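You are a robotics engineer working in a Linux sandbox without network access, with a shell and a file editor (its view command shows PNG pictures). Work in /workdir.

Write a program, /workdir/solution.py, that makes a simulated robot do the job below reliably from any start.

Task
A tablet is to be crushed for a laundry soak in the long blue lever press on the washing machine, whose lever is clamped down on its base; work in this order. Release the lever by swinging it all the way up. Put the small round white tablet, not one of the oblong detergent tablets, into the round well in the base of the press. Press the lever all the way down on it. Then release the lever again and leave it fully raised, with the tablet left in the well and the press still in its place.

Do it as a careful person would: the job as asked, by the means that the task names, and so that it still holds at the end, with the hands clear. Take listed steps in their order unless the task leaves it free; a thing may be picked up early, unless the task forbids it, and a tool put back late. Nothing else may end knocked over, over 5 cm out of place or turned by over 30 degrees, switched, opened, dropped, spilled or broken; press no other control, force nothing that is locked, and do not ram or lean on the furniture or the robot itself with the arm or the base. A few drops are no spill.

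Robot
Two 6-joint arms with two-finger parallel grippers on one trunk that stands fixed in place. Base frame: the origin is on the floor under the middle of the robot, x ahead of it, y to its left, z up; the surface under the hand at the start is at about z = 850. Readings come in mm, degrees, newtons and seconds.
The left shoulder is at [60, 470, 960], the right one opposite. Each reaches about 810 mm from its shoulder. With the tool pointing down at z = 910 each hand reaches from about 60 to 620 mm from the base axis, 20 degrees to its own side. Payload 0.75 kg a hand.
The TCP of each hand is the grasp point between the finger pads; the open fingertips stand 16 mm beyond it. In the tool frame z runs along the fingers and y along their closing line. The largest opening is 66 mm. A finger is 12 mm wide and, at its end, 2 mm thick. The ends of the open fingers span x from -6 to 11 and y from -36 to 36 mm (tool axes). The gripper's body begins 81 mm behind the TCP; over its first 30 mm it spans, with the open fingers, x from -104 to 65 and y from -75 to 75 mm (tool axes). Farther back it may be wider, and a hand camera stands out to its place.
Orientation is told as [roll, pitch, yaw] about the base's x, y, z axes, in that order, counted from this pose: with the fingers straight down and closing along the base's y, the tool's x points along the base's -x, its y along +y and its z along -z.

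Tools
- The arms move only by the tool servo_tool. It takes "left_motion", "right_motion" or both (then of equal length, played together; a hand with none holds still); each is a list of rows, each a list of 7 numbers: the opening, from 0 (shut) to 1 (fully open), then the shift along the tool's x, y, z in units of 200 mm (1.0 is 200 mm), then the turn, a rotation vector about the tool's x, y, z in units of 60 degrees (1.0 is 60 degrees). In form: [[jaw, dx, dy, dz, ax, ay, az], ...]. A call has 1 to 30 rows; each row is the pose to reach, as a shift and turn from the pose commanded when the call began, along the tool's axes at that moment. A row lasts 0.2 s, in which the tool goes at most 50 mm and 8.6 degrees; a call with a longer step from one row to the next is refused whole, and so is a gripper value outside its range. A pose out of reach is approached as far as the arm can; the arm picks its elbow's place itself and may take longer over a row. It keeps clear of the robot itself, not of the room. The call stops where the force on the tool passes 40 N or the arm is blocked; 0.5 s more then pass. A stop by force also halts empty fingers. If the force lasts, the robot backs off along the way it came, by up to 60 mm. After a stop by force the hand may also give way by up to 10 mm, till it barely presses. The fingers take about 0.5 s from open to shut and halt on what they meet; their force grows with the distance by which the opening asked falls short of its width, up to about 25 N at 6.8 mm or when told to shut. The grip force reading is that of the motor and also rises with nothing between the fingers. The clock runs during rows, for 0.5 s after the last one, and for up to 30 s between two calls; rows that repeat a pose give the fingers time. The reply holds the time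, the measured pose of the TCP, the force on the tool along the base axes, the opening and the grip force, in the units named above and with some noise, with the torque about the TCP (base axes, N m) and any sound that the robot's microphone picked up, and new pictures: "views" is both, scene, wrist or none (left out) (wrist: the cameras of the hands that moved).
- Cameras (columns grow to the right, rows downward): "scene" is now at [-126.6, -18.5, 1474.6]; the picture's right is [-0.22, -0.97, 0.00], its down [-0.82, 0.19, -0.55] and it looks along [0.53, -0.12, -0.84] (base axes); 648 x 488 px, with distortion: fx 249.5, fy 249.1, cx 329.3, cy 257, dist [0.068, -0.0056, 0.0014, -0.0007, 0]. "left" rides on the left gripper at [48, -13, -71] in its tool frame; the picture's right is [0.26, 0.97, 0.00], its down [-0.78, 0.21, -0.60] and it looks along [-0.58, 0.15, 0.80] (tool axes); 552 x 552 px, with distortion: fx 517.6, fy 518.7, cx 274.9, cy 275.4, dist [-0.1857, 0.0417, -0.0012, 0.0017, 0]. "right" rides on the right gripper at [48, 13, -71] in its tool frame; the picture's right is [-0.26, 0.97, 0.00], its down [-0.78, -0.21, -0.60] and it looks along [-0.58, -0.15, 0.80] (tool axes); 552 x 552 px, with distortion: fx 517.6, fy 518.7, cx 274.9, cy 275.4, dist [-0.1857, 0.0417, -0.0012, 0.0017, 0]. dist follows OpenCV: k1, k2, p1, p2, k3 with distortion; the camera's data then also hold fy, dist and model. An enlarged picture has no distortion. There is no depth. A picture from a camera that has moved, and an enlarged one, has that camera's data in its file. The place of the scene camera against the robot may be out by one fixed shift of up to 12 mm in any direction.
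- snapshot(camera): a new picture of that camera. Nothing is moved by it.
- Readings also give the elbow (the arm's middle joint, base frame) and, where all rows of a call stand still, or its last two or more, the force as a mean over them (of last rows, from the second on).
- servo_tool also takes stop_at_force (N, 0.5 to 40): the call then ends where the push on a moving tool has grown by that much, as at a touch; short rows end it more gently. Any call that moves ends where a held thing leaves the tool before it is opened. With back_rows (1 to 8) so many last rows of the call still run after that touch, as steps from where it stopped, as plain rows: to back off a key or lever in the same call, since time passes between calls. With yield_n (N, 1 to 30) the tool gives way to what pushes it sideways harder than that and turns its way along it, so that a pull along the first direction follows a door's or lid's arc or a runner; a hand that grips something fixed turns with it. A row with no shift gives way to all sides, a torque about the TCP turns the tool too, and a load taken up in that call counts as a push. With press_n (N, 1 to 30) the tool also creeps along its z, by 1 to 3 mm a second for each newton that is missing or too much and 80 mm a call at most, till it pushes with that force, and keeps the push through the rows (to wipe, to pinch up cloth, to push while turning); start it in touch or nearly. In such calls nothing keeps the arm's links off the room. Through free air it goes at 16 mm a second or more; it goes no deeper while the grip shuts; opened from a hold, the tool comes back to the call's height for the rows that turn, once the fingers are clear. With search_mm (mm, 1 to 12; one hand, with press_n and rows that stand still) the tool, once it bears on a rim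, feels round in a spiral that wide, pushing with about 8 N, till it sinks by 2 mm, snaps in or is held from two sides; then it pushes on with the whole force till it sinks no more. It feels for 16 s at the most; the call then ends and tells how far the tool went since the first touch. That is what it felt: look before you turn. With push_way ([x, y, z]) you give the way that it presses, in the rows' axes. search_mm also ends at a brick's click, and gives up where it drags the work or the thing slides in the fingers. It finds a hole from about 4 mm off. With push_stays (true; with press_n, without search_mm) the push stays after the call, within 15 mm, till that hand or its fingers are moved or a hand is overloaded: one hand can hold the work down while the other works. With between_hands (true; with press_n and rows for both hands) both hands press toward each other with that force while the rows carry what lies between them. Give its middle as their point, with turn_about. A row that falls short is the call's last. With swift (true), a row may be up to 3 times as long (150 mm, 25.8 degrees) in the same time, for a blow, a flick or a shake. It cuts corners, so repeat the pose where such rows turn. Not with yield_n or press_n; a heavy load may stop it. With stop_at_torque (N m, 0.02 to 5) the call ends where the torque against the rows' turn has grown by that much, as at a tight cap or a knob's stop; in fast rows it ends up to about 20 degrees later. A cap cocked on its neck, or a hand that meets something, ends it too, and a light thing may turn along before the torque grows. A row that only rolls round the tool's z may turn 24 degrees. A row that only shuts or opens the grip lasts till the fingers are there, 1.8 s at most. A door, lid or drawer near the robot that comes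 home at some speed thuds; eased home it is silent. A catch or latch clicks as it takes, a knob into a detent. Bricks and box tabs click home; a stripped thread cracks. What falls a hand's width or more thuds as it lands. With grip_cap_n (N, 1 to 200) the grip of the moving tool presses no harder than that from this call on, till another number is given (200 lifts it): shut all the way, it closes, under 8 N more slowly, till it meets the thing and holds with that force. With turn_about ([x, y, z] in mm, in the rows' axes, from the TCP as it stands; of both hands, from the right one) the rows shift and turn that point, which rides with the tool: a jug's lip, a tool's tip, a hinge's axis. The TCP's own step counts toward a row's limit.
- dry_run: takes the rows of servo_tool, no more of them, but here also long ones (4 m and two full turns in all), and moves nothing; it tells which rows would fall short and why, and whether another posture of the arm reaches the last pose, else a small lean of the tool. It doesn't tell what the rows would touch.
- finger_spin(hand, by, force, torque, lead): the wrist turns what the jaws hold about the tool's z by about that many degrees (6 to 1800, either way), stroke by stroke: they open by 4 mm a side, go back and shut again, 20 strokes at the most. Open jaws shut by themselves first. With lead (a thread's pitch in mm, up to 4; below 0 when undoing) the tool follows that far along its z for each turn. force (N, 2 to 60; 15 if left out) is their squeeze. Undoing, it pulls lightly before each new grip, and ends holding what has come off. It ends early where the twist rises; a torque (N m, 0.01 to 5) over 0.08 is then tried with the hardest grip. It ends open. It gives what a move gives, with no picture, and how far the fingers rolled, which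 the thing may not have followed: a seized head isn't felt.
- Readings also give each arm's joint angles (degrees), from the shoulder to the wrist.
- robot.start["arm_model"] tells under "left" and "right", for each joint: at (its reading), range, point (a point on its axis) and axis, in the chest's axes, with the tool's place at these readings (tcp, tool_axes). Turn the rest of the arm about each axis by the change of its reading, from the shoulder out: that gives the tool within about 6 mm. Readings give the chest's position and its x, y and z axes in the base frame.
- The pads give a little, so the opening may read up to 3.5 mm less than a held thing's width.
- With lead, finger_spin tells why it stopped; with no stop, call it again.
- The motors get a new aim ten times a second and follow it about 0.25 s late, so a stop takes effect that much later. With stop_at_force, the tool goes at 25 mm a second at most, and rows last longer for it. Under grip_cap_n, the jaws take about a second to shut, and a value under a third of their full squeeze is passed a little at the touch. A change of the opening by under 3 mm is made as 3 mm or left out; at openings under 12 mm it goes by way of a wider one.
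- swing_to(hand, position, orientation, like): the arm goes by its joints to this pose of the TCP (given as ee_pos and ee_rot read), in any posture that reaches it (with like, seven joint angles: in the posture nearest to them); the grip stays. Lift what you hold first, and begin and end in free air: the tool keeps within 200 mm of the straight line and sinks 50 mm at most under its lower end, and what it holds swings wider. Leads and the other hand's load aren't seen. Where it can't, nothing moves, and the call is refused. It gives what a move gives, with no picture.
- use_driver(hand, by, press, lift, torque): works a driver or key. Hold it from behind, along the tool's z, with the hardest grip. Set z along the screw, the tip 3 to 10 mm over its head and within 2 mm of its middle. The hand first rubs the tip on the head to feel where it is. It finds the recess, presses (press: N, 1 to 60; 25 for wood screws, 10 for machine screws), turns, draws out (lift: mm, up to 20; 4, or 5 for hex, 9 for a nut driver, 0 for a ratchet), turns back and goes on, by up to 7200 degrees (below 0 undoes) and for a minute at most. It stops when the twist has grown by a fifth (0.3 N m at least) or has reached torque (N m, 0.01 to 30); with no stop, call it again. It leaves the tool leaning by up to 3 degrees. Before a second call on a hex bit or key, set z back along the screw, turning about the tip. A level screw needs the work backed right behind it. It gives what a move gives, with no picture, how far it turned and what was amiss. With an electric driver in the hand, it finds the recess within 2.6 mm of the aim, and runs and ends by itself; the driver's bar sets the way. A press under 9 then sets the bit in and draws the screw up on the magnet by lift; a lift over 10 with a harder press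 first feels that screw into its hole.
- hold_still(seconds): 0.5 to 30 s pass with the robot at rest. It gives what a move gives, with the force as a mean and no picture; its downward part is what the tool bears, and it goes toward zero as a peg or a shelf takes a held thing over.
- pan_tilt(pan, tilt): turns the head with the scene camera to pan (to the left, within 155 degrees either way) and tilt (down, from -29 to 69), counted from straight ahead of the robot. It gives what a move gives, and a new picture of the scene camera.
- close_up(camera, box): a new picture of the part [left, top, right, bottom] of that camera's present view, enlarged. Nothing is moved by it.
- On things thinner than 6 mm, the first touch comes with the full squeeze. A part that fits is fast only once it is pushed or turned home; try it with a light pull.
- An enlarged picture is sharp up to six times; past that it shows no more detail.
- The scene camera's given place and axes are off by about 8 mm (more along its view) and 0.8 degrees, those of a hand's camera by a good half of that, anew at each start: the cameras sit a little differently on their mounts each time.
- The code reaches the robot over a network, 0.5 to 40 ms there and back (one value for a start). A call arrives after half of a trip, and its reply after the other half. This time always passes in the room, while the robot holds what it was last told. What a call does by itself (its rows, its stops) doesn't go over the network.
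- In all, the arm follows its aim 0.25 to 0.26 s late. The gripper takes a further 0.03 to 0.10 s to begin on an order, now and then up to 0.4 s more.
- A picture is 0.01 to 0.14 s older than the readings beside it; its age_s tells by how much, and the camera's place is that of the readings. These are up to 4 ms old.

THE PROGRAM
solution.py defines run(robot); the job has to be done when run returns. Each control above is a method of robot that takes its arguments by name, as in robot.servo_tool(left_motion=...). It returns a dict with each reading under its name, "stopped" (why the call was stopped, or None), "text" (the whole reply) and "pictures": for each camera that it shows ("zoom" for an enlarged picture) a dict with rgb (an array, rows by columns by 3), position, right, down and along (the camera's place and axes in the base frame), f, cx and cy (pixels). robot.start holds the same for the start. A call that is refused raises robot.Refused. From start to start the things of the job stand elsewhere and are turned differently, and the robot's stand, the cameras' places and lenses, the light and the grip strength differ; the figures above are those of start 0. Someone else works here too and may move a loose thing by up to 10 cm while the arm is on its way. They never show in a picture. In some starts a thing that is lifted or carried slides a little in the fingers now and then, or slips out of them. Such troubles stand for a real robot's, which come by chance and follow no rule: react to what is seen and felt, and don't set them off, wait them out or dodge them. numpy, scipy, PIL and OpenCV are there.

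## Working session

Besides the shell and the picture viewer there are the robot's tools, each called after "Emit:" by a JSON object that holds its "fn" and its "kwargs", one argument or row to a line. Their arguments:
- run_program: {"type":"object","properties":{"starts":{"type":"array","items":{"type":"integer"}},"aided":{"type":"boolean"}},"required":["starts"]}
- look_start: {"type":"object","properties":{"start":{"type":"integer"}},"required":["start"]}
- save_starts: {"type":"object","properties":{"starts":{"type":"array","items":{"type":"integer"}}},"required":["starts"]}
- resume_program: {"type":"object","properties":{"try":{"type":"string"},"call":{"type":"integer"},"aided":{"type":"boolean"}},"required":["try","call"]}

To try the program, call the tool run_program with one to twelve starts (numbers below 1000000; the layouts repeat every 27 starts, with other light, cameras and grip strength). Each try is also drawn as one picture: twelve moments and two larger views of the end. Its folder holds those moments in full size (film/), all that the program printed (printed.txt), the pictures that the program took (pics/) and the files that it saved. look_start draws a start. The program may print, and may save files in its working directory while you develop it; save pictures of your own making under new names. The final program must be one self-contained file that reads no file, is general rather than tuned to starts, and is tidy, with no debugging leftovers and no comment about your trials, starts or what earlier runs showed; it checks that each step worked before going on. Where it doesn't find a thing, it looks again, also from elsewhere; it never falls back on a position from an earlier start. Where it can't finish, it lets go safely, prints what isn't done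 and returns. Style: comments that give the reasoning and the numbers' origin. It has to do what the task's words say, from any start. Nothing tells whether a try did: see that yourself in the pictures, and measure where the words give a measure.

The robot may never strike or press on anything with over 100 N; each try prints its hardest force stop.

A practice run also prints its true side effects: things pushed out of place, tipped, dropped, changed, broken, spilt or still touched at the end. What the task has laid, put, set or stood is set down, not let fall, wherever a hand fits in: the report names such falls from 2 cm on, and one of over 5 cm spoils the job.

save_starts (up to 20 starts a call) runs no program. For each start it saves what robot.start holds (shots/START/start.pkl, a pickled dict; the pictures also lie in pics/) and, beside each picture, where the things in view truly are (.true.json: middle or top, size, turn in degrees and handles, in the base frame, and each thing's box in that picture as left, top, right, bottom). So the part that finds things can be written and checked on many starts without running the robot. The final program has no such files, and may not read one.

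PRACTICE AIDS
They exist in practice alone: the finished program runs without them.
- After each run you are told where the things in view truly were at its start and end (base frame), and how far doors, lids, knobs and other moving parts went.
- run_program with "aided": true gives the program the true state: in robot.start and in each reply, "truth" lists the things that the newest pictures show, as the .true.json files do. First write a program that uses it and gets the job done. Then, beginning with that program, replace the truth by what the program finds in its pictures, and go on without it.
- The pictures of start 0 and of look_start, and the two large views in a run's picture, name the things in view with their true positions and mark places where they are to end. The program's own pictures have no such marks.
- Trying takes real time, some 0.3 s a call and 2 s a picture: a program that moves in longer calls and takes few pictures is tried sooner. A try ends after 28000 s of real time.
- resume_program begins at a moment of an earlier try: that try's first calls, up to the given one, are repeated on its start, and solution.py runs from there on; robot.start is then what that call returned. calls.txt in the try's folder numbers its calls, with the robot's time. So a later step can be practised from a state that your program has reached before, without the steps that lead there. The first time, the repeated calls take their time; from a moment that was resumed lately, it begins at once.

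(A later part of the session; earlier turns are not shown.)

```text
truly, parts that move: crusher lever turns from -100 (shut) to 0 (open) degrees: 0 at the start, -100 to 0 on the way, -100 at the end; washing machine program dial turns from 0 (shut) to 315 (open) degrees: -0 at the start, -0 to -0 on the way, -0 at the end; washing machine soap drawer slides from 0 (shut) to 200 (open) mm: 0 at the start, 0 to 0 on the way, 0 at the end; washing machine power button slides from 0 (shut) to 2 (open) mm: -0 at the start, -0 to -0 on the way, -0 at the end; tumble dryer start button slides from 0 (shut) to 2 (open) mm: -0 at the start, -0 to -0 on the way, -0 at the end; tumble dryer power button slides from 0 (shut) to 2 (open) mm: -0 at the start, -0 to -0 on the way, -0 at the end; washing machine start button slides from 0 (shut) to 2 (open) mm: -0 at the start, -0 to -0 on the way, -0 at the end; spray bottle trigger turns from 0 (shut) to 20 (open) degrees: -0 at the start, -0 to -0 on the way, -0 at the end
the fingertip isn't on the base; looking again
Done: the tablet lies crushed in the well, and the lever is fully raised.

start 108: the program ran to its end; ended at 438 s after 335 calls; force stops 0; side effects: none; picture: runs/165_start108/film.png
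truly, at the start (base frame, mm): crusher lever middle [396.0, 0.0, 885.0], turned to 0.0 degrees (shut -100.0, open 0.0); tablet middle [389.0, -120.0, 879.0], turned 90.0 degrees; pill crusher top [429.0, 0.0, 863.0], turned -90.0 degrees; gall soap bar middle [389.0, -120.0, 863.0], turned 90.0 degrees; button middle [409.0, 100.0, 852.0], turned 90.0 degrees; pill crusher middle [399.0, 0.0, 872.0], turned -90.0 degrees; washing machine program dial middle [299.0, -65.0, 776.0], turned to -0.0 degrees (shut 0.0, open 315.0); sponge middle [500.0, -280.0, 866.0]; washing machine soap drawer middle [390.0, 116.0, 770.0], slid to 0.0 (shut 0.0, open 200.0); washing machine power button middle [307.0, -220.0, 760.0], slid to -0.0 (shut 0.0, open 2.0); dosing cup middle [559.0, 140.0, 880.0], turned 90.0 degrees; bottle cap middle [659.0, 20.0, 1063.0], turned -90.0 degrees; tumble dryer start button middle [287.0, 305.0, 760.0], slid to -0.0 (shut 0.0, open 2.0); washing machine start button middle [307.0, -325.0, 760.0], slid to -0.0 (shut 0.0, open 2.0)
truly, at the end (base frame, mm): crusher lever middle [493.0, 3.0, 968.0], turned to -100.0 degrees (shut -100.0, open 0.0); tablet middle [-24716.0, 40790.0, -99997.0], turned 103.0 degrees; pill crusher top [429.0, 1.0, 863.0], turned -88.0 degrees; sponge middle [500.0, -280.0, 866.0]; cleaning cloth middle [468.0, 402.0, 853.0], its own corners [[579.0, 288.0, 854.0], [584.0, 505.0, 853.0], [364.0, 512.0, 854.0], [359.0, 294.0, 853.0]], 100% lying open; gall soap bar middle [393.0, -120.0, 863.0], turned 91.0 degrees; spray bottle trigger middle [766.0, -263.0, 1075.0], turned to -0.0 degrees (shut 0.0, open 20.0); dosing cup middle [559.0, 140.0, 880.0], turned 90.0 degrees; button middle [409.0, 100.0, 852.0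], turned 90.0 degrees; bottle cap middle [659.0, 20.0, 1063.0], turned -90.0 degrees; detergent tablet middle [658.0, -230.0, 861.0], turned 102.0 degrees; spray bottle middle [760.0, -299.0, 985.0], turned -100.0 degrees; detergent tablet middle [658.0, -170.0, 861.0], turned 108.0 degrees; tablet tub middle [679.0, -200.0, 872.0], turned 90.0 degrees; detergent tablet middle [700.0, -230.0, 861.0], turned 90.0 degrees; washing machine start button middle [307.0, -325.0, 760.0], slid to -0.0 (shut 0.0, open 2.0)
truly, parts that move: crusher lever turns from -100 (shut) to 0 (open) degrees: 0 at the start, -100 to 0 on the way, -100 at the end; washing machine program dial turns from 0 (shut) to 315 (open) degrees: -0 at the start, -0 to -0 on the way, -0 at the end; washing machine soap drawer slides from 0 (shut) to 200 (open) mm: 0 at the start, 0 to 0 on the way, 0 at the end; washing machine power button slides from 0 (shut) to 2 (open) mm: -0 at the start, -0 to -0 on the way, -0 at the end; tumble dryer start button slides from 0 (shut) to 2 (open) mm: -0 at the start, -0 to -0 on the way, -0 at the end; washing machine start button slides from 0 (shut) to 2 (open) mm: -0 at the start, -0 to -0 on the way, -0 at the end; tumble dryer power button slides from 0 (shut) to 2 (open) mm: -0 at the start, -0 to -0 on the way, -0 at the end; spray bottle trigger turns from 0 (shut) to 20 (open) degrees: -0 at the start, -0 to -0 on the way, -0 at the end
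Done: the tablet lies crushed in the well, and the lever is fully raised.

start 109: the program ran to its end; ended at 429 s after 331 calls; force stops 0; side effects: none; picture: runs/165_start109/film.png
truly, at the start (base frame, mm): crusher lever middle [437.0, -5.0, 885.0], turned to 0.0 degrees (shut -100.0, open 0.0); tablet middle [430.0, -125.0, 879.0], turned 90.0 degrees; pill crusher top [470.0, -5.0, 863.0], turned -90.0 degrees; gall soap bar middle [430.0, -125.0, 863.0], turned 90.0 degrees; button middle [450.0, 95.0, 852.0], turned 90.0 degrees; pill crusher middle [440.0, -5.0, 872.0], turned -90.0 degrees; washing machine program dial middle [299.0, -115.0, 776.0], turned to -0.0 degrees (shut 0.0, open 315.0); washing machine soap drawer middle [390.0, 66.0, 770.0], slid to 0.0 (shut 0.0, open 200.0); tumble dryer start button middle [287.0, 255.0, 760.0], slid to -0.0 (shut 0.0, open 2.0); washing machine power button middle [307.0, -270.0, 760.0], slid to -0.0 (shut 0.0, open 2.0); dosing cup middle [600.0, 135.0, 880.0], turned 90.0 degrees; sponge middle [500.0, -330.0, 866.0]; cleaning cloth middle [468.0, 352.0, 853.0], its own corners [[579.0, 238.0, 854.0], [584.0, 455.0, 853.0], [364.0, 462.0, 854.0], [359.0, 244.0, 853.0]], 100% lying open; bottle cap middle [700.0, 15.0, 1063.0], turned -90.0 degrees
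truly, at the end (base frame, mm): crusher lever middle [532.0, 5.0, 968.0], turned to -100.0 degrees (shut -100.0, open 0.0); tablet middle [-24716.0, 40740.0, -99997.0], turned 97.0 degrees; pill crusher top [468.0, -1.0, 863.0], turned -84.0 degrees; sponge middle [500.0, -330.0, 866.0]; cleaning cloth middle [468.0, 352.0, 853.0], its own corners [[579.0, 238.0, 854.0], [584.0, 455.0, 853.0], [364.0, 462.0, 854.0], [359.0, 244.0, 853.0]], 100% lying open; gall soap bar middle [431.0, -122.0, 863.0], turned 90.0 degrees; button middle [450.0, 95.0, 852.0], turned 90.0 degrees; dosing cup middle [600.0, 135.0, 880.0], turned 90.0 degrees; spray bottle trigger middle [807.0, -268.0, 1075.0], turned to -0.0 degrees (shut 0.0, open 20.0); bottle cap middle [700.0, 15.0, 1063.0], turned -90.0 degrees; detergent tablet middle [699.0, -235.0, 861.0], turned 102.0 degrees; pill crusher middle [438.0, -5.0, 872.0], turned -84.0 degrees; detergent tablet middle [699.0, -175.0, 861.0], turned 108.0 degrees; tablet tub middle [720.0, -205.0, 872.0], turned 90.0 degrees; face cloth middle [727.0, 352.0, 853.0], its own corners [[827.0, 249.0, 853.0], [832.0, 446.0, 854.0], [634.0, 452.0, 854.0], [628.0, 255.0, 854.0]], 100% lying open; spray bottle middle [801.0, -304.0, 985.0], turned -100.0 degrees
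truly, parts that move: crusher lever turns from -100 (shut) to 0 (open) degrees: 0 at the start, -100 to 0 on the way, -100 at the end; washing machine program dial turns from 0 (shut) to 315 (open) degrees: -0 at the start, -0 to -0 on the way, -0 at the end; washing machine soap drawer slides from 0 (shut) to 200 (open) mm: 0 at the start, 0 to 0 on the way, 0 at the end; tumble dryer start button slides from 0 (shut) to 2 (open) mm: -0 at the start, -0 to -0 on the way, -0 at the end; washing machine power button slides from 0 (shut) to 2 (open) mm: -0 at the start, -0 to -0 on the way, -0 at the end; tumble dryer power button slides from 0 (shut) to 2 (open) mm: -0 at the start, -0 to -0 on the way, -0 at the end; washing machine start button slides from 0 (shut) to 2 (open) mm: -0 at the start, -0 to -0 on the way, -0 at the end; spray bottle trigger turns from 0 (shut) to 20 (open) degrees: -0 at the start, -0 to -0 on the way, -0 at the end
Done: the tablet lies crushed in the well, and the lever is fully raised.

start 110: the program ran to its end; ended at 425 s after 333 calls; force stops 0; side effects: none; picture: runs/165_start110/film.png
truly, at the start (base frame, mm): crusher lever middle [437.0, 25.0, 885.0], turned to 0.0 degrees (shut -100.0, open 0.0); tablet middle [430.0, -95.0, 879.0], turned 90.0 degrees; pill crusher top [470.0, 25.0, 863.0], turned -90.0 degrees; gall soap bar middle [430.0, -95.0, 863.0], turned 90.0 degrees; button middle [450.0, 125.0, 852.0], turned 90.0 degrees; pill crusher middle [440.0, 25.0, 872.0], turned -90.0 degrees; washing machine program dial middle [299.0, -65.0, 776.0], turned to -0.0 degrees (shut 0.0, open 315.0); sponge middle [500.0, -280.0, 866.0]; washing machine soap drawer middle [390.0,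 116.0, 770.0], slid to 0.0 (shut 0.0, open 200.0); washing machine power button middle [307.0, -220.0, 760.0], slid to -0.0 (shut 0.0, open 2.0); tumble dryer start button middle [287.0, 305.0, 760.0], slid to -0.0 (shut 0.0, open 2.0); dosing cup middle [600.0, 165.0, 880.0], turned 90.0 degrees; bottle cap middle [700.0, 45.0, 1063.0], turned -90.0 degrees
truly, at the end (base frame, mm): crusher lever middle [533.0, 32.0, 968.0], turned to -100.0 degrees (shut -100.0, open 0.0); tablet middle [-24716.0, 40790.0, -99997.0], turned 94.0 degrees; pill crusher top [469.0, 27.0, 863.0], turned -86.0 degrees; sponge middle [500.0, -280.0, 866.0]; cleaning cloth middle [468.0, 402.0, 853.0], its own corners [[579.0, 288.0, 854.0], [584.0, 505.0, 853.0], [364.0, 512.0, 854.0], [359.0, 294.0, 853.0]], 100% lying open; button middle [450.0, 125.0, 852.0], turned 90.0 degrees; gall soap bar middle [432.0, -94.0, 863.0], turned 90.0 degrees; dosing cup middle [600.0, 165.0, 880.0], turned 90.0 degrees; bottle cap middle [700.0, 45.0, 1063.0], turned -90.0 degrees; spray bottle trigger middle [807.0, -238.0, 1075.0], turned to -0.0 degrees (shut 0.0, open 20.0); pill crusher middle [440.0, 25.0, 872.0], turned -86.0 degrees; washing machine start button middle [307.0, -325.0, 760.0], slid to -0.0 (shut 0.0, open 2.0); detergent tablet middle [699.0, -205.0, 861.0], turned 102.0 degrees; washing machine power button middle [307.0, -220.0, 760.0], slid to -0.0 (shut 0.0, open 2.0); washing machine soap drawer middle [390.0, 116.0, 770.0], slid to 0.0 (shut 0.0, open 200.0); spray bottle middle [801.0, -274.0, 985.0], turned -100.0 degrees
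truly, parts that move: crusher lever turns from -100 (shut) to 0 (open) degrees: 0 at the start, -100 to 0 on the way, -100 at the end; washing machine program dial turns from 0 (shut) to 315 (open) degrees: -0 at the start, -0 to -0 on the way, -0 at the end; washing machine soap drawer slides from 0 (shut) to 200 (open) mm: 0 at the start, 0 to 0 on the way, 0 at the end; washing machine power button slides from 0 (shut) to 2 (open) mm: -0 at the start, -0 to -0 on the way, -0 at the end; tumble dryer start button slides from 0 (shut) to 2 (open) mm: -0 at the start, -0 to -0 on the way, -0 at the end; washing machine start button slides from 0 (shut) to 2 (open) mm: -0 at the start, -0 to -0 on the way, -0 at the end; spray bottle trigger turns from 0 (shut) to 20 (open) degrees: -0 at the start, -0 to -0 on the way, -0 at the end; washer tap turns from 0 (shut) to 90 (open) degrees: 90 at the start, 90 to 90 on the way, 90 at the end
Done: the tablet lies crushed in the well, and the lever is fully raised.

start 111: the program ran to its end; ended at 415 s after 314 calls; force stops 1, the hardest at 40 N; side effects: none; picture: runs/165_start111/film.png
truly, at the start (base frame, mm): crusher lever middle [437.0, 39.0, 885.0], turned to 0.0 degrees (shut -100.0, open 0.0); tablet middle [430.0, -81.0, 879.0], turned 90.0 degrees; pill crusher top [470.0, 39.0, 863.0], turned -90.0 degrees; gall soap bar middle [430.0, -81.0, 863.0], turned 90.0 degrees; pill crusher middle [440.0, 39.0, 872.0], turned -90.0 degrees; button middle [450.0, 139.0, 852.0], turned 90.0 degrees; washing machine program dial middle [299.0, -65.0, 776.0], turned to -0.0 degrees (shut 0.0, open 315.0); washing machine soap drawer middle [390.0, 116.0, 770.0], slid to 0.0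 (shut 0.0, open 200.0); sponge middle [500.0, -280.0, 866.0]; washing machine power button middle [307.0, -220.0, 760.0], slid to -0.0 (shut 0.0, open 2.0); tumble dryer start button middle [287.0, 305.0, 760.0], slid to -0.0 (shut 0.0, open 2.0); dosing cup middle [600.0, 179.0, 880.0], turned 90.0 degrees; bottle cap middle [700.0, 59.0, 1063.0], turned -90.0 degrees
truly, at the end (base frame, mm): crusher lever middle [532.0, 46.0, 968.0], turned to -100.0 degrees (shut -100.0, open 0.0); tablet middle [-24700.0, 40800.0, -99997.0], turned 92.0 degrees; pill crusher top [469.0, 41.0, 863.0], turned -86.0 degrees; sponge middle [500.0, -280.0, 866.0]; cleaning cloth middle [468.0, 402.0, 853.0], its own corners [[579.0, 288.0, 854.0], [584.0, 505.0, 853.0], [364.0, 512.0, 854.0], [359.0, 294.0, 853.0]], 100% lying open; button middle [450.0, 139.0, 852.0], turned 90.0 degrees; dosing cup middle [600.0, 179.0, 880.0], turned 90.0 degrees; gall soap bar middle [431.0, -79.0, 863.0], turned 91.0 degrees; bottle cap middle [700.0, 59.0, 1063.0], turned -90.0 degrees; spray bottle trigger middle [807.0, -224.0, 1075.0], turned to -0.0 degrees (shut 0.0, open 20.0); pill crusher middle [439.0, 39.0, 872.0], turned -86.0 degrees; detergent tablet middle [699.0, -191.0, 861.0], turned 102.0 degrees; laundry liquid bottle middle [700.0, 59.0, 959.0], turned -90.0 degrees; washing machine soap drawer middle [390.0, 116.0, 770.0], slid to 0.0 (shut 0.0, open 200.0); spray bottle middle [800.0, -261.0, 985.0], turned -100.0 degrees
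truly, parts that move: crusher lever turns from -100 (shut) to 0 (open) degrees: 0 at the start, -100 to 0 on the way, -100 at the end; washing machine program dial turns from 0 (shut) to 315 (open) degrees: -0 at the start, -0 to -0 on the way, -0 at the end; washing machine soap drawer slides from 0 (shut) to 200 (open) mm: 0 at the start, 0 to 0 on the way, 0 at the end; washing machine power button slides from 0 (shut) to 2 (open) mm: -0 at the start, -0 to -0 on the way, -0 at the end; tumble dryer start button slides from 0 (shut) to 2 (open) mm: -0 at the start, -0 to -0 on the way, -0 at the end; tumble dryer power button slides from 0 (shut) to 2 (open) mm: -0 at the start, -0 to -0 on the way, -0 at the end; washing machine start button slides from 0 (shut) to 2 (open) mm: -0 at the start, -0 to -0 on the way, -0 at the end; spray bottle trigger turns from 0 (shut) to 20 (open) degrees: -0 at the start, -0 to -0 on the way, -0 at the end
Done: the tablet lies crushed in the well, and the lever is fully raised.

start 112: the program ran to its end; ended at 471 s after 363 calls; force stops 1, the hardest at 44 N; side effects: none; picture: runs/165_start112/film.png
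truly, at the start (base frame, mm): crusher lever middle [388.0, 0.0, 885.0], turned to 0.0 degrees (shut -100.0, open 0.0); tablet middle [381.0, -120.0, 879.0], turned 90.0 degrees; pill crusher top [421.0, 0.0, 863.0], turned -90.0 degrees; gall soap bar middle [381.0, -120.0, 863.0], turned 90.0 degrees; button middle [401.0, 100.0, 852.0], turned 90.0 degrees; pill crusher middle [391.0, 0.0, 872.0], turned -90.0 degrees; washing machine program dial middle [299.0, -65.0, 776.0], turned to -0.0 degrees (shut 0.0, open 315.0); bottle cap middle [651.0, 20.0, 1063.0], turned -90.0 degrees; dosing cup middle [551.0, 140.0, 880.0], turned 90.0 degrees; washing machine soap drawer middle [390.0, 116.0, 770.0], slid to 0.0 (shut 0.0, open 200.0); washing machine power button middle [307.0, -220.0, 760.0], slid to -0.0 (shut 0.0, open 2.0); sponge middle [500.0, -280.0, 866.0]; laundry liquid bottle middle [651.0, 20.0, 959.0], turned -90.0 degrees; washing machine start button middle [307.0, -325.0, 760.0], slid to -0.0 (shut 0.0, open 2.0)
truly, at the end (base frame, mm): crusher lever middle [483.0, 6.0, 968.0], turned to -100.0 degrees (shut -100.0, open 0.0); tablet middle [-24700.0, 40800.0, -99997.0], turned 88.0 degrees; pill crusher top [420.0, 2.0, 863.0], turned -86.0 degrees; sponge middle [500.0, -280.0, 866.0]; cleaning cloth middle [468.0, 402.0, 853.0], its own corners [[579.0, 288.0, 854.0], [584.0, 505.0, 853.0], [364.0, 512.0, 854.0], [359.0, 294.0, 853.0]], 100% lying open; spray bottle trigger middle [758.0, -263.0, 1075.0], turned to -0.0 degrees (shut 0.0, open 20.0); gall soap bar middle [383.0, -117.0, 863.0], turned 90.0 degrees; dosing cup middle [551.0, 140.0, 880.0], turned 90.0 degrees; button middle [401.0, 100.0, 852.0], turned 90.0 degrees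; bottle cap middle [651.0, 20.0, 1063.0], turned -90.0 degrees; detergent tablet middle [650.0, -230.0, 861.0], turned 102.0 degrees; spray bottle middle [751.0, -300.0, 985.0], turned -100.0 degrees; detergent tablet middle [650.0, -170.0, 861.0], turned 108.0 degrees; tablet tub middle [671.0, -200.0, 872.0], turned 90.0 degrees; detergent tablet middle [692.0, -230.0, 861.0], turned 90.0 degrees; washing machine start button middle [307.0, -325.0, 760.0], slid to -0.0 (shut 0.0, open 2.0)
truly, parts that move: crusher lever turns from -100 (shut) to 0 (open) degrees: 0 at the start, -100 to 0 on the way, -100 at the end; washing machine program dial turns from 0 (shut) to 315 (open) degrees: -0 at the start, -0 to -0 on the way, -0 at the end; washing machine soap drawer slides from 0 (shut) to 200 (open) mm: 0 at the start, 0 to 0 on the way, 0 at the end; washing machine power button slides from 0 (shut) to 2 (open) mm: -0 at the start, -0 to -0 on the way, -0 at the end; washing machine start button slides from 0 (shut) to 2 (open) mm: -0 at the start, -0 to -0 on the way, -0 at the end; tumble dryer start button slides from 0 (shut) to 2 (open) mm: -0 at the start, -0 to -0 on the way, -0 at the end; tumble dryer power button slides from 0 (shut) to 2 (open) mm: -0 at the start, -0 to -0 on the way, -0 at the end; spray bottle trigger turns from 0 (shut) to 20 (open) degrees: -0 at the start, -0 to -0 on the way, -0 at the end
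Done: the tablet lies crushed in the well, and the lever is fully raised.
```

```bash
cd /workdir; sed -n 1415p solution.py; cd runs; python -c "
from PIL import Image
import glob
W=Image.new('RGB',(1560,520))
for i,s in enumerate(range(101,113)):
    F=sorted(glob.glob(f'165_start{s}/pics/*_right.png'))
    W.paste(Image.open(F[-1]).convert('RGB').crop((120,20,420,320)).resize((260,260)),(260*(i%6),260*(i//6)))
W.save('/tmp/a.jpg',quality=90)"; ls 165_start107/pics | grep png | tr '\n' ' '; cat 165_start107/printed.txt
```

```text
STEPS = ("release the lever", "put the tablet into the well", "press the lever all the way down on it", "release the lever again")
000_left.png 000_right.png 000_scene.png 002_left.png 004_right.png 010_scene.png 011_zoom.png 012_zoom.png 015_right.png 019_left.png 021_left.png 032_right.png 034_right.png 046_left.png 052_left.png 054_left.png 056_left.png 087_scene.png 088_zoom.png 089_zoom.png 092_right.png 096_left.png 098_left.png 112_right.png 114_right.png 123_left.png 126_left.png 128_left.png 130_left.png 135_left.png 138_left.png 140_left.png 142_left.png 148_right.png 158_left.png 160_left.png 171_right.png 173_right.png 183_left.png 189_right.png 201_zoom.png 206_right.png 208_right.png 219_right.png 232_right.png 239_left.png 241_left.png 252_right.png 254_right.png 340_right.png 345_left.png 347_left.png 358_right.png 360_right.png 369_left.png 375_left.png 377_left.png 379_left.png 390_left.png 392_left.png 394_left.png 396_left.png 401_left.png 404_left.png 406_left.png 408_left.png 413_right.png 422_left.png 425_left.png 432_right.png 434_right.png 442_left.png 448_right.png 460_right.png the fingertip isn't on the base; looking again
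Done: the tablet lies crushed in the well, and the lever is fully raised.
```

View /tmp/a.jpg

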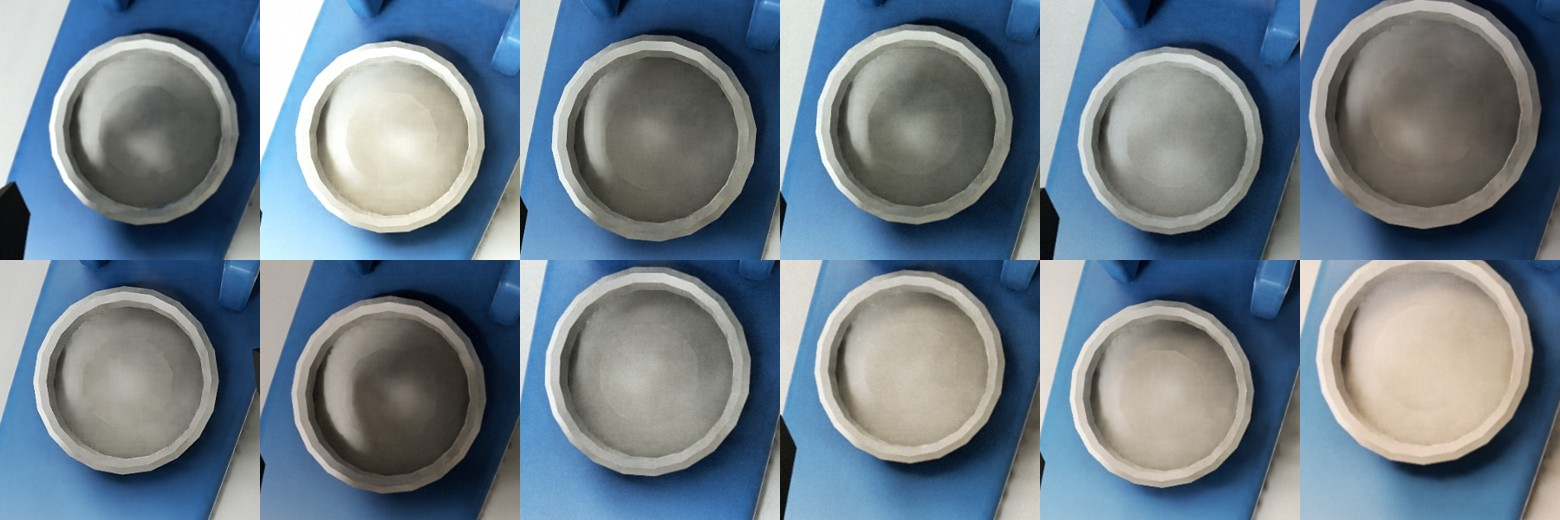

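```bash
cd /workdir; cmp solution.py dev/final_v1.py && echo same; wc -l solution.py; grep -n -i -E "open\(|imwrite|pickle|truth|debug|start [0-9]|trial|earlier run" solution.py | head; ls -d tries/* 2>/dev/null | tail -3; ls
```

```text
same
1490 solution.py
dev
lg.sh
mont.py
pics
runs
shots
solution.py
start0
tab.py
```

Emit:
{"fn": "run_program", "kwargs": {
  "starts": [113,114,115,116,117,118,119,120,121,122,123,124]
}}

```text
start 113: the program ran to its end; ended at 481 s after 354 calls; force stops 1, the hardest at 40 N; side effects: none; picture: runs/166_start113/film.png
truly, at the start (base frame, mm): crusher lever middle [437.0, 56.0, 885.0], turned to 0.0 degrees (shut -100.0, open 0.0); tablet middle [430.0, -64.0, 879.0], turned 90.0 degrees; pill crusher top [470.0, 56.0, 863.0], turned -90.0 degrees; gall soap bar middle [430.0, -64.0, 863.0], turned 90.0 degrees; button middle [450.0, 156.0, 852.0], turned 90.0 degrees; pill crusher middle [440.0, 56.0, 872.0], turned -90.0 degrees; washing machine program dial middle [299.0, -65.0, 776.0], turned to -0.0 degrees (shut 0.0, open 315.0); sponge middle [500.0, -280.0, 866.0]; washing machine soap drawer middle [390.0, 116.0, 770.0], slid to 0.0 (shut 0.0, open 200.0); washing machine power button middle [307.0, -220.0, 760.0], slid to -0.0 (shut 0.0, open 2.0); tumble dryer start button middle [287.0, 305.0, 760.0], slid to -0.0 (shut 0.0, open 2.0); dosing cup middle [600.0, 196.0, 880.0], turned 90.0 degrees; washing machine start button middle [307.0, -325.0, 760.0], slid to -0.0 (shut 0.0, open 2.0); cleaning cloth middle [468.0, 402.0, 853.0], its own corners [[579.0, 288.0, 854.0], [584.0, 505.0, 853.0], [364.0, 512.0, 854.0], [359.0, 294.0, 853.0]], 100% lying open
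truly, at the end (base frame, mm): crusher lever middle [533.0, 62.0, 968.0], turned to -100.0 degrees (shut -100.0, open 0.0); tablet middle [-24700.0, 40800.0, -99997.0], turned 92.0 degrees; pill crusher top [470.0, 58.0, 863.0], turned -87.0 degrees; sponge middle [500.0, -280.0, 866.0]; cleaning cloth middle [468.0, 402.0, 853.0], its own corners [[579.0, 288.0, 854.0], [584.0, 505.0, 853.0], [364.0, 512.0, 854.0], [359.0, 294.0, 853.0]], 100% lying open; button middle [450.0, 156.0, 852.0], turned 90.0 degrees; dosing cup middle [600.0, 196.0, 880.0], turned 90.0 degrees; bottle cap middle [700.0, 76.0, 1063.0], turned -90.0 degrees; gall soap bar middle [432.0, -64.0, 863.0], turned 90.0 degrees; pill crusher middle [440.0, 56.0, 872.0], turned -87.0 degrees; spray bottle trigger middle [807.0, -208.0, 1075.0], turned to -0.0 degrees (shut 0.0, open 20.0); laundry liquid bottle middle [700.0, 76.0, 959.0], turned -90.0 degrees; detergent tablet middle [699.0, -174.0, 861.0], turned 102.0 degrees; washing machine soap drawer middle [390.0, 116.0, 770.0], slid to 0.0 (shut 0.0, open 200.0); spray bottle middle [800.0, -245.0, 985.0], turned -100.0 degrees; face cloth middle [728.0, 402.0, 853.0], its own corners [[827.0, 298.0, 853.0], [833.0, 496.0, 854.0], [634.0, 502.0, 854.0], [628.0, 305.0, 854.0]], 100% lying open
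truly, parts that move: crusher lever turns from -100 (shut) to 0 (open) degrees: 0 at the start, -100 to 0 on the way, -100 at the end; washing machine program dial turns from 0 (shut) to 315 (open) degrees: -0 at the start, -0 to -0 on the way, -0 at the end; washing machine soap drawer slides from 0 (shut) to 200 (open) mm: 0 at the start, 0 to 0 on the way, 0 at the end; washing machine power button slides from 0 (shut) to 2 (open) mm: -0 at the start, -0 to -0 on the way, -0 at the end; tumble dryer start button slides from 0 (shut) to 2 (open) mm: -0 at the start, -0 to -0 on the way, -0 at the end; washing machine start button slides from 0 (shut) to 2 (open) mm: -0 at the start, -0 to -0 on the way, -0 at the end; tumble dryer power button slides from 0 (shut) to 2 (open) mm: -0 at the start, -0 to -0 on the way, -0 at the end; spray bottle trigger turns from 0 (shut) to 20 (open) degrees: -0 at the start, -0 to -0 on the way, -0 at the end
Done: the tablet lies crushed in the well, and the lever is fully raised.

start 114: the program ran to its end; ended at 413 s after 316 calls; force stops 0; side effects: none; picture: runs/166_start114/film.png
truly, at the start (base frame, mm): crusher lever middle [437.0, -8.0, 885.0], turned to 0.0 degrees (shut -100.0, open 0.0); tablet middle [430.0, -128.0, 879.0], turned 90.0 degrees; pill crusher top [470.0, -8.0, 863.0], turned -90.0 degrees; gall soap bar middle [430.0, -128.0, 863.0], turned 90.0 degrees; button middle [450.0, 92.0, 852.0], turned 90.0 degrees; pill crusher middle [440.0, -8.0, 872.0], turned -90.0 degrees; washing machine program dial middle [299.0, -115.0, 776.0], turned to -0.0 degrees (shut 0.0, open 315.0); washing machine soap drawer middle [390.0, 66.0, 770.0], slid to 0.0 (shut 0.0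, open 200.0); washing machine power button middle [307.0, -270.0, 760.0], slid to -0.0 (shut 0.0, open 2.0); tumble dryer start button middle [287.0, 255.0, 760.0], slid to -0.0 (shut 0.0, open 2.0); sponge middle [500.0, -330.0, 866.0]; dosing cup middle [600.0, 132.0, 880.0], turned 90.0 degrees; cleaning cloth middle [468.0, 352.0, 853.0], its own corners [[579.0, 238.0, 854.0], [584.0, 455.0, 853.0], [364.0, 462.0, 854.0], [359.0, 244.0, 853.0]], 100% lying open; bottle cap middle [700.0, 12.0, 1063.0], turned -90.0 degrees
truly, at the end (base frame, mm): crusher lever middle [533.0, 0.0, 968.0], turned to -100.0 degrees (shut -100.0, open 0.0); tablet middle [-24700.0, 40750.0, -99997.0], turned 95.0 degrees; pill crusher top [470.0, -6.0, 863.0], turned -84.0 degrees; sponge middle [500.0, -330.0, 866.0]; cleaning cloth middle [468.0, 352.0, 853.0], its own corners [[579.0, 238.0, 854.0], [584.0, 455.0, 853.0], [364.0, 462.0, 854.0], [359.0, 244.0, 853.0]], 100% lying open; gall soap bar middle [432.0, -125.0, 863.0], turned 90.0 degrees; button middle [450.0, 92.0, 852.0], turned 90.0 degrees; dosing cup middle [600.0, 132.0, 880.0], turned 90.0 degrees; spray bottle trigger middle [807.0, -271.0, 1075.0], turned to -0.0 degrees (shut 0.0, open 20.0); bottle cap middle [700.0, 12.0, 1063.0], turned -90.0 degrees; detergent tablet middle [699.0, -238.0, 861.0], turned 102.0 degrees; washing machine power button middle [307.0, -270.0, 760.0], slid to -0.0 (shut 0.0, open 2.0); pill crusher middle [440.0, -9.0, 872.0], turned -84.0 degrees; washing machine start button middle [307.0, -375.0, 760.0], slid to -0.0 (shut 0.0, open 2.0); detergent tablet middle [699.0, -178.0, 861.0], turned 108.0 degrees; tumble dryer start button middle [287.0, 255.0, 760.0], slid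 to -0.0 (shut 0.0, open 2.0)
truly, parts that move: crusher lever turns from -100 (shut) to 0 (open) degrees: 0 at the start, -100 to 0 on the way, -100 at the end; washing machine program dial turns from 0 (shut) to 315 (open) degrees: -0 at the start, -0 to -0 on the way, -0 at the end; washing machine soap drawer slides from 0 (shut) to 200 (open) mm: 0 at the start, 0 to 0 on the way, 0 at the end; washing machine power button slides from 0 (shut) to 2 (open) mm: -0 at the start, -0 to -0 on the way, -0 at the end; tumble dryer start button slides from 0 (shut) to 2 (open) mm: -0 at the start, -0 to -0 on the way, -0 at the end; tumble dryer power button slides from 0 (shut) to 2 (open) mm: -0 at the start, -0 to -0 on the way, -0 at the end; washing machine start button slides from 0 (shut) to 2 (open) mm: -0 at the start, -0 to -0 on the way, -0 at the end; spray bottle trigger turns from 0 (shut) to 20 (open) degrees: -0 at the start, -0 to -0 on the way, -0 at the end
Done: the tablet lies crushed in the well, and the lever is fully raised.

start 115: the program ran to its end; ended at 469 s after 366 calls; force stops 0; side effects: none; picture: runs/166_start115/film.png
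truly, at the start (base frame, mm): crusher lever middle [437.0, 33.0, 885.0], turned to 0.0 degrees (shut -100.0, open 0.0); tablet middle [430.0, -87.0, 879.0], turned 90.0 degrees; pill crusher top [470.0, 33.0, 863.0], turned -90.0 degrees; gall soap bar middle [430.0, -87.0, 863.0], turned 90.0 degrees; button middle [450.0, 133.0, 852.0], turned 90.0 degrees; pill crusher middle [440.0, 33.0, 872.0], turned -90.0 degrees; washing machine program dial middle [299.0, -65.0, 776.0], turned to -0.0 degrees (shut 0.0, open 315.0); washing machine soap drawer middle [390.0, 116.0, 770.0], slid to 0.0 (shut 0.0, open 200.0); dosing cup middle [600.0, 173.0, 880.0], turned 90.0 degrees; cleaning cloth middle [468.0, 402.0, 853.0], its own corners [[579.0, 288.0, 854.0], [584.0, 505.0, 853.0], [364.0, 512.0, 854.0], [359.0, 294.0, 853.0]], 100% lying open; sponge middle [500.0, -280.0, 866.0]; tumble dryer start button middle [287.0, 305.0, 760.0], slid to -0.0 (shut 0.0, open 2.0); washing machine power button middle [307.0, -220.0, 760.0], slid to -0.0 (shut 0.0, open 2.0); bottle cap middle [700.0, 53.0, 1063.0], turned -90.0 degrees
truly, at the end (base frame, mm): crusher lever middle [536.0, 37.0, 968.0], turned to -100.0 degrees (shut -100.0, open 0.0); tablet middle [-24700.0, 40800.0, -99997.0], turned 93.0 degrees; pill crusher top [472.0, 34.0, 863.0], turned -87.0 degrees; sponge middle [500.0, -280.0, 866.0]; cleaning cloth middle [468.0, 402.0, 853.0], its own corners [[579.0, 288.0, 854.0], [584.0, 505.0, 853.0], [364.0, 512.0, 854.0], [359.0, 294.0, 853.0]], 100% lying open; button middle [450.0, 133.0, 852.0], turned 90.0 degrees; dosing cup middle [600.0, 173.0, 880.0], turned 90.0 degrees; gall soap bar middle [431.0, -87.0, 863.0], turned 90.0 degrees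; bottle cap middle [700.0, 53.0, 1063.0], turned -90.0 degrees; spray bottle trigger middle [807.0, -231.0, 1075.0], turned to -0.0 degrees (shut 0.0, open 20.0); pill crusher middle [442.0, 32.0, 872.0], turned -87.0 degrees; washing machine start button middle [307.0, -325.0, 760.0], slid to -0.0 (shut 0.0, open 2.0); detergent tablet middle [699.0, -197.0, 861.0], turned 102.0 degrees; tumble dryer start button middle [287.0, 305.0, 760.0], slid to -0.0 (shut 0.0, open 2.0); washing machine power button middle [307.0, -220.0, 760.0], slid to -0.0 (shut 0.0, open 2.0); laundry liquid bottle middle [700.0, 53.0, 959.0], turned -90.0 degrees
truly, parts that move: crusher lever turns from -100 (shut) to 0 (open) degrees: 0 at the start, -100 to 0 on the way, -100 at the end; washing machine program dial turns from 0 (shut) to 315 (open) degrees: -0 at the start, -0 to -0 on the way, -0 at the end; washing machine soap drawer slides from 0 (shut) to 200 (open) mm: 0 at the start, 0 to 0 on the way, 0 at the end; tumble dryer start button slides from 0 (shut) to 2 (open) mm: -0 at the start, -0 to -0 on the way, -0 at the end; washing machine power button slides from 0 (shut) to 2 (open) mm: -0 at the start, -0 to -0 on the way, -0 at the end; tumble dryer power button slides from 0 (shut) to 2 (open) mm: -0 at the start, -0 to -0 on the way, -0 at the end; washing machine start button slides from 0 (shut) to 2 (open) mm: -0 at the start, -0 to -0 on the way, -0 at the end; spray bottle trigger turns from 0 (shut) to 20 (open) degrees: -0 at the start, -0 to -0 on the way, -0 at the end
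Done: the tablet lies crushed in the well, and the lever is fully raised.

start 116: the program ran to its end; ended at 435 s after 336 calls; force stops 0; side effects: none; picture: runs/166_start116/film.png
truly, at the start (base frame, mm): crusher lever middle [487.0, 3.0, 885.0], turned to 0.0 degrees (shut -100.0, open 0.0); tablet middle [480.0, -117.0, 879.0], turned 90.0 degrees; pill crusher top [520.0, 3.0, 863.0], turned -90.0 degrees; gall soap bar middle [480.0, -117.0, 863.0], turned 90.0 degrees; button middle [500.0, 103.0, 852.0], turned 90.0 degrees; pill crusher middle [490.0, 3.0, 872.0], turned -90.0 degrees; washing machine program dial middle [349.0, -115.0, 776.0], turned to -0.0 degrees (shut 0.0, open 315.0); washing machine soap drawer middle [440.0, 66.0, 770.0], slid to 0.0 (shut 0.0, open 200.0); tumble dryer start button middle [337.0, 255.0, 760.0], slid to -0.0 (shut 0.0, open 2.0); washing machine power button middle [357.0, -270.0, 760.0], slid to -0.0 (shut 0.0, open 2.0)
truly, at the end (base frame, mm): crusher lever middle [582.0, 3.0, 968.0], turned to -100.0 degrees (shut -100.0, open 0.0); tablet middle [-24666.0, 40740.0, -99997.0], turned 98.0 degrees; pill crusher top [519.0, 4.0, 863.0], turned -91.0 degrees; cleaning cloth middle [518.0, 352.0, 853.0], its own corners [[629.0, 238.0, 854.0], [634.0, 455.0, 853.0], [414.0, 462.0, 854.0], [409.0, 244.0, 853.0]], 100% lying open; sponge middle [550.0, -330.0, 866.0]; gall soap bar middle [482.0, -116.0, 863.0], turned 90.0 degrees; button middle [500.0, 103.0, 852.0], turned 90.0 degrees; dosing cup middle [650.0, 143.0, 880.0], turned 90.0 degrees; washing machine power button middle [357.0, -270.0, 760.0], slid to -0.0 (shut 0.0, open 2.0); pill crusher middle [489.0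, 4.0, 872.0], turned -91.0 degrees; washing machine program dial middle [349.0, -115.0, 776.0], turned to -0.0 degrees (shut 0.0, open 315.0); bottle cap middle [750.0, 23.0, 1063.0], turned -90.0 degrees
truly, parts that move: crusher lever turns from -100 (shut) to 0 (open) degrees: 0 at the start, -100 to 0 on the way, -100 at the end; washing machine program dial turns from 0 (shut) to 315 (open) degrees: -0 at the start, -0 to -0 on the way, -0 at the end; washing machine soap drawer slides from 0 (shut) to 200 (open) mm: 0 at the start, 0 to 0 on the way, 0 at the end; tumble dryer start button slides from 0 (shut) to 2 (open) mm: -0 at the start, -0 to -0 on the way, -0 at the end; washing machine power button slides from 0 (shut) to 2 (open) mm: -0 at the start, -0 to -0 on the way, -0 at the end; tumble dryer power button slides from 0 (shut) to 2 (open) mm: -0 at the start, -0 to -0 on the way, -0 at the end; tumble dryer program dial turns from 0 (shut) to 315 (open) degrees: -0 at the start, -0 to -0 on the way, -0 at the end; washing machine start button slides from 0 (shut) to 2 (open) mm: -0 at the start, -0 to -0 on the way, -0 at the end
Done: the tablet lies crushed in the well, and the lever is fully raised.

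start 117: the program ran to its end; ended at 422 s after 322 calls; force stops 2, the hardest at 40 N; side effects: none; picture: runs/166_start117/film.png
truly, at the start (base frame, mm): crusher lever middle [453.0, 0.0, 885.0], turned to 0.0 degrees (shut -100.0, open 0.0); tablet middle [446.0, -120.0, 879.0], turned 90.0 degrees; pill crusher top [486.0, 0.0, 863.0], turned -90.0 degrees; gall soap bar middle [446.0, -120.0, 863.0], turned 90.0 degrees; pill crusher middle [456.0, 0.0, 872.0], turned -90.0 degrees; button middle [466.0, 100.0, 852.0], turned 90.0 degrees; washing machine program dial middle [349.0, -65.0, 776.0], turned to -0.0 degrees (shut 0.0, open 315.0); washing machine power button middle [357.0, -220.0, 760.0], slid to -0.0 (shut 0.0, open 2.0); washing machine soap drawer middle [440.0, 116.0, 770.0], slid to 0.0 (shut 0.0, open 200.0); sponge middle [550.0, -280.0, 866.0]; tumble dryer start button middle [337.0, 305.0, 760.0], slid to -0.0 (shut 0.0, open 2.0)
truly, at the end (base frame, mm): crusher lever middle [548.0, 8.0, 968.0], turned to -100.0 degrees (shut -100.0, open 0.0); tablet middle [-24666.0, 40790.0, -99997.0], turned 95.0 degrees; pill crusher top [485.0, 3.0, 863.0], turned -86.0 degrees; sponge middle [550.0, -280.0, 866.0]; cleaning cloth middle [518.0, 402.0, 853.0], its own corners [[629.0, 288.0, 854.0], [634.0, 505.0, 853.0], [414.0, 512.0, 854.0], [409.0, 294.0, 853.0]], 100% lying open; gall soap bar middle [448.0, -119.0, 863.0], turned 90.0 degrees; button middle [466.0, 100.0, 852.0], turned 90.0 degrees; dosing cup middle [616.0, 140.0, 880.0], turned 90.0 degrees; washing machine start button middle [357.0, -325.0, 760.0], slid to -0.0 (shut 0.0, open 2.0); spray bottle trigger middle [822.0, -263.0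, 1075.0], turned to -0.0 degrees (shut 0.0, open 20.0); washing machine power button middle [357.0, -220.0, 760.0], slid to -0.0 (shut 0.0, open 2.0); tumble dryer start button middle [337.0, 305.0, 760.0], slid to -0.0 (shut 0.0, open 2.0); bottle cap middle [716.0, 20.0, 1063.0], turned -90.0 degrees; detergent tablet middle [715.0, -230.0, 861.0], turned 102.0 degrees; pill crusher middle [455.0, 1.0, 872.0], turned -86.0 degrees; tumble dryer power button middle [337.0, 410.0, 760.0], slid to -0.0 (shut 0.0, open 2.0)
truly, parts that move: crusher lever turns from -100 (shut) to 0 (open) degrees: 0 at the start, -100 to 0 on the way, -100 at the end; washing machine program dial turns from 0 (shut) to 315 (open) degrees: -0 at the start, -0 to -0 on the way, -0 at the end; washing machine power button slides from 0 (shut) to 2 (open) mm: -0 at the start, -0 to -0 on the way, -0 at the end; washing machine soap drawer slides from 0 (shut) to 200 (open) mm: 0 at the start, 0 to 0 on the way, 0 at the end; tumble dryer start button slides from 0 (shut) to 2 (open) mm: -0 at the start, -0 to -0 on the way, -0 at the end; tumble dryer power button slides from 0 (shut) to 2 (open) mm: -0 at the start, -0 to -0 on the way, -0 at the end; washing machine start button slides from 0 (shut) to 2 (open) mm: -0 at the start, -0 to -0 on the way, -0 at the end; spray bottle trigger turns from 0 (shut) to 20 (open) degrees: -0 at the start, -0 to -0 on the way, -0 at the end
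Done: the tablet lies crushed in the well, and the lever is fully raised.

start 118: the program ran to its end; ended at 454 s after 344 calls; force stops 1, the hardest at 40 N; side effects: none; picture: runs/166_start118/film.png
truly, at the start (base frame, mm): crusher lever middle [437.0, -26.0, 885.0], turned to 0.0 degrees (shut -100.0, open 0.0); tablet middle [430.0, -146.0, 879.0], turned 90.0 degrees; pill crusher top [470.0, -26.0, 863.0], turned -90.0 degrees; gall soap bar middle [430.0, -146.0, 863.0], turned 90.0 degrees; button middle [450.0, 74.0, 852.0], turned 90.0 degrees; pill crusher middle [440.0, -26.0, 872.0], turned -90.0 degrees; washing machine program dial middle [299.0, -65.0, 776.0], turned to -0.0 degrees (shut 0.0, open 315.0); sponge middle [500.0, -280.0, 866.0]; washing machine soap drawer middle [390.0, 116.0, 770.0], slid to 0.0 (shut 0.0, open 200.0); washing machine power button middle [307.0, -220.0, 760.0], slid to -0.0 (shut 0.0, open 2.0); dosing cup middle [600.0, 114.0, 880.0], turned 90.0 degrees; bottle cap middle [700.0, -6.0, 1063.0], turned -90.0 degrees; washing machine start button middle [307.0, -325.0, 760.0], slid to -0.0 (shut 0.0, open 2.0)
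truly, at the end (base frame, mm): crusher lever middle [533.0, -27.0, 968.0], turned to -100.0 degrees (shut -100.0, open 0.0); tablet middle [-24700.0, 40800.0, -99997.0], turned 95.0 degrees; pill crusher top [469.0, -25.0, 863.0], turned -92.0 degrees; sponge middle [500.0, -280.0, 866.0]; cleaning cloth middle [468.0, 402.0, 853.0], its own corners [[579.0, 288.0, 854.0], [584.0, 505.0, 853.0], [364.0, 512.0, 854.0], [359.0, 294.0, 853.0]], 100% lying open; gall soap bar middle [431.0, -145.0, 863.0], turned 90.0 degrees; dosing cup middle [600.0, 114.0, 880.0], turned 90.0 degrees; button middle [450.0, 74.0, 852.0], turned 90.0 degrees; spray bottle trigger middle [807.0, -289.0, 1075.0], turned to -0.0 degrees (shut 0.0, open 20.0); detergent tablet middle [699.0, -256.0, 861.0], turned 102.0 degrees; pill crusher middle [439.0, -24.0, 872.0], turned -92.0 degrees; bottle cap middle [700.0, -6.0, 1063.0], turned -90.0 degrees; washing machine start button middle [307.0, -325.0, 760.0], slid to -0.0 (shut 0.0, open 2.0); detergent tablet middle [699.0, -196.0, 861.0], turned 108.0 degrees; tumble dryer start button middle [287.0, 305.0, 760.0], slid to -0.0 (shut 0.0, open 2.0); washing machine power button middle [307.0, -220.0, 760.0], slid to -0.0 (shut 0.0, open 2.0)
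truly, parts that move: crusher lever turns from -100 (shut) to 0 (open) degrees: 0 at the start, -100 to 0 on the way, -100 at the end; washing machine program dial turns from 0 (shut) to 315 (open) degrees: -0 at the start, -0 to -0 on the way, -0 at the end; washing machine soap drawer slides from 0 (shut) to 200 (open) mm: 0 at the start, 0 to 0 on the way, 0 at the end; washing machine power button slides from 0 (shut) to 2 (open) mm: -0 at the start, -0 to -0 on the way, -0 at the end; washing machine start button slides from 0 (shut) to 2 (open) mm: -0 at the start, -0 to -0 on the way, -0 at the end; tumble dryer start button slides from 0 (shut) to 2 (open) mm: -0 at the start, -0 to -0 on the way, -0 at the end; tumble dryer power button slides from 0 (shut) to 2 (open) mm: -0 at the start, -0 to -0 on the way, -0 at the end; spray bottle trigger turns from 0 (shut) to 20 (open) degrees: -0 at the start, -0 to -0 on the way, -0 at the end
Done: the tablet lies crushed in the well, and the lever is fully raised.

start 119: the program ran to its end; ended at 425 s after 328 calls; force stops 1, the hardest at 40 N; side effects: none; picture: runs/166_start119/film.png
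truly, at the start (base frame, mm): crusher lever middle [382.0, 0.0, 885.0], turned to 0.0 degrees (shut -100.0, open 0.0); tablet middle [375.0, -120.0, 879.0], turned 90.0 degrees; pill crusher top [415.0, 0.0, 863.0], turned -90.0 degrees; gall soap bar middle [375.0, -120.0, 863.0], turned 90.0 degrees; button middle [395.0, 100.0, 852.0], turned 90.0 degrees; pill crusher middle [385.0, 0.0, 872.0], turned -90.0 degrees; washing machine program dial middle [299.0, -65.0, 776.0], turned to -0.0 degrees (shut 0.0, open 315.0); dosing cup middle [545.0, 140.0, 880.0], turned 90.0 degrees; bottle cap middle [645.0, 20.0, 1063.0], turned -90.0 degrees; washing machine soap drawer middle [390.0, 116.0, 770.0], slid to 0.0 (shut 0.0, open 200.0); sponge middle [500.0, -280.0, 866.0]; washing machine power button middle [307.0, -220.0, 760.0], slid to -0.0 (shut 0.0, open 2.0); laundry liquid bottle middle [645.0, 20.0, 959.0], turned -90.0 degrees; tumble dryer start button middle [287.0, 305.0, 760.0], slid to -0.0 (shut 0.0, open 2.0); washing machine start button middle [307.0, -325.0, 760.0], slid to -0.0 (shut 0.0, open 2.0)
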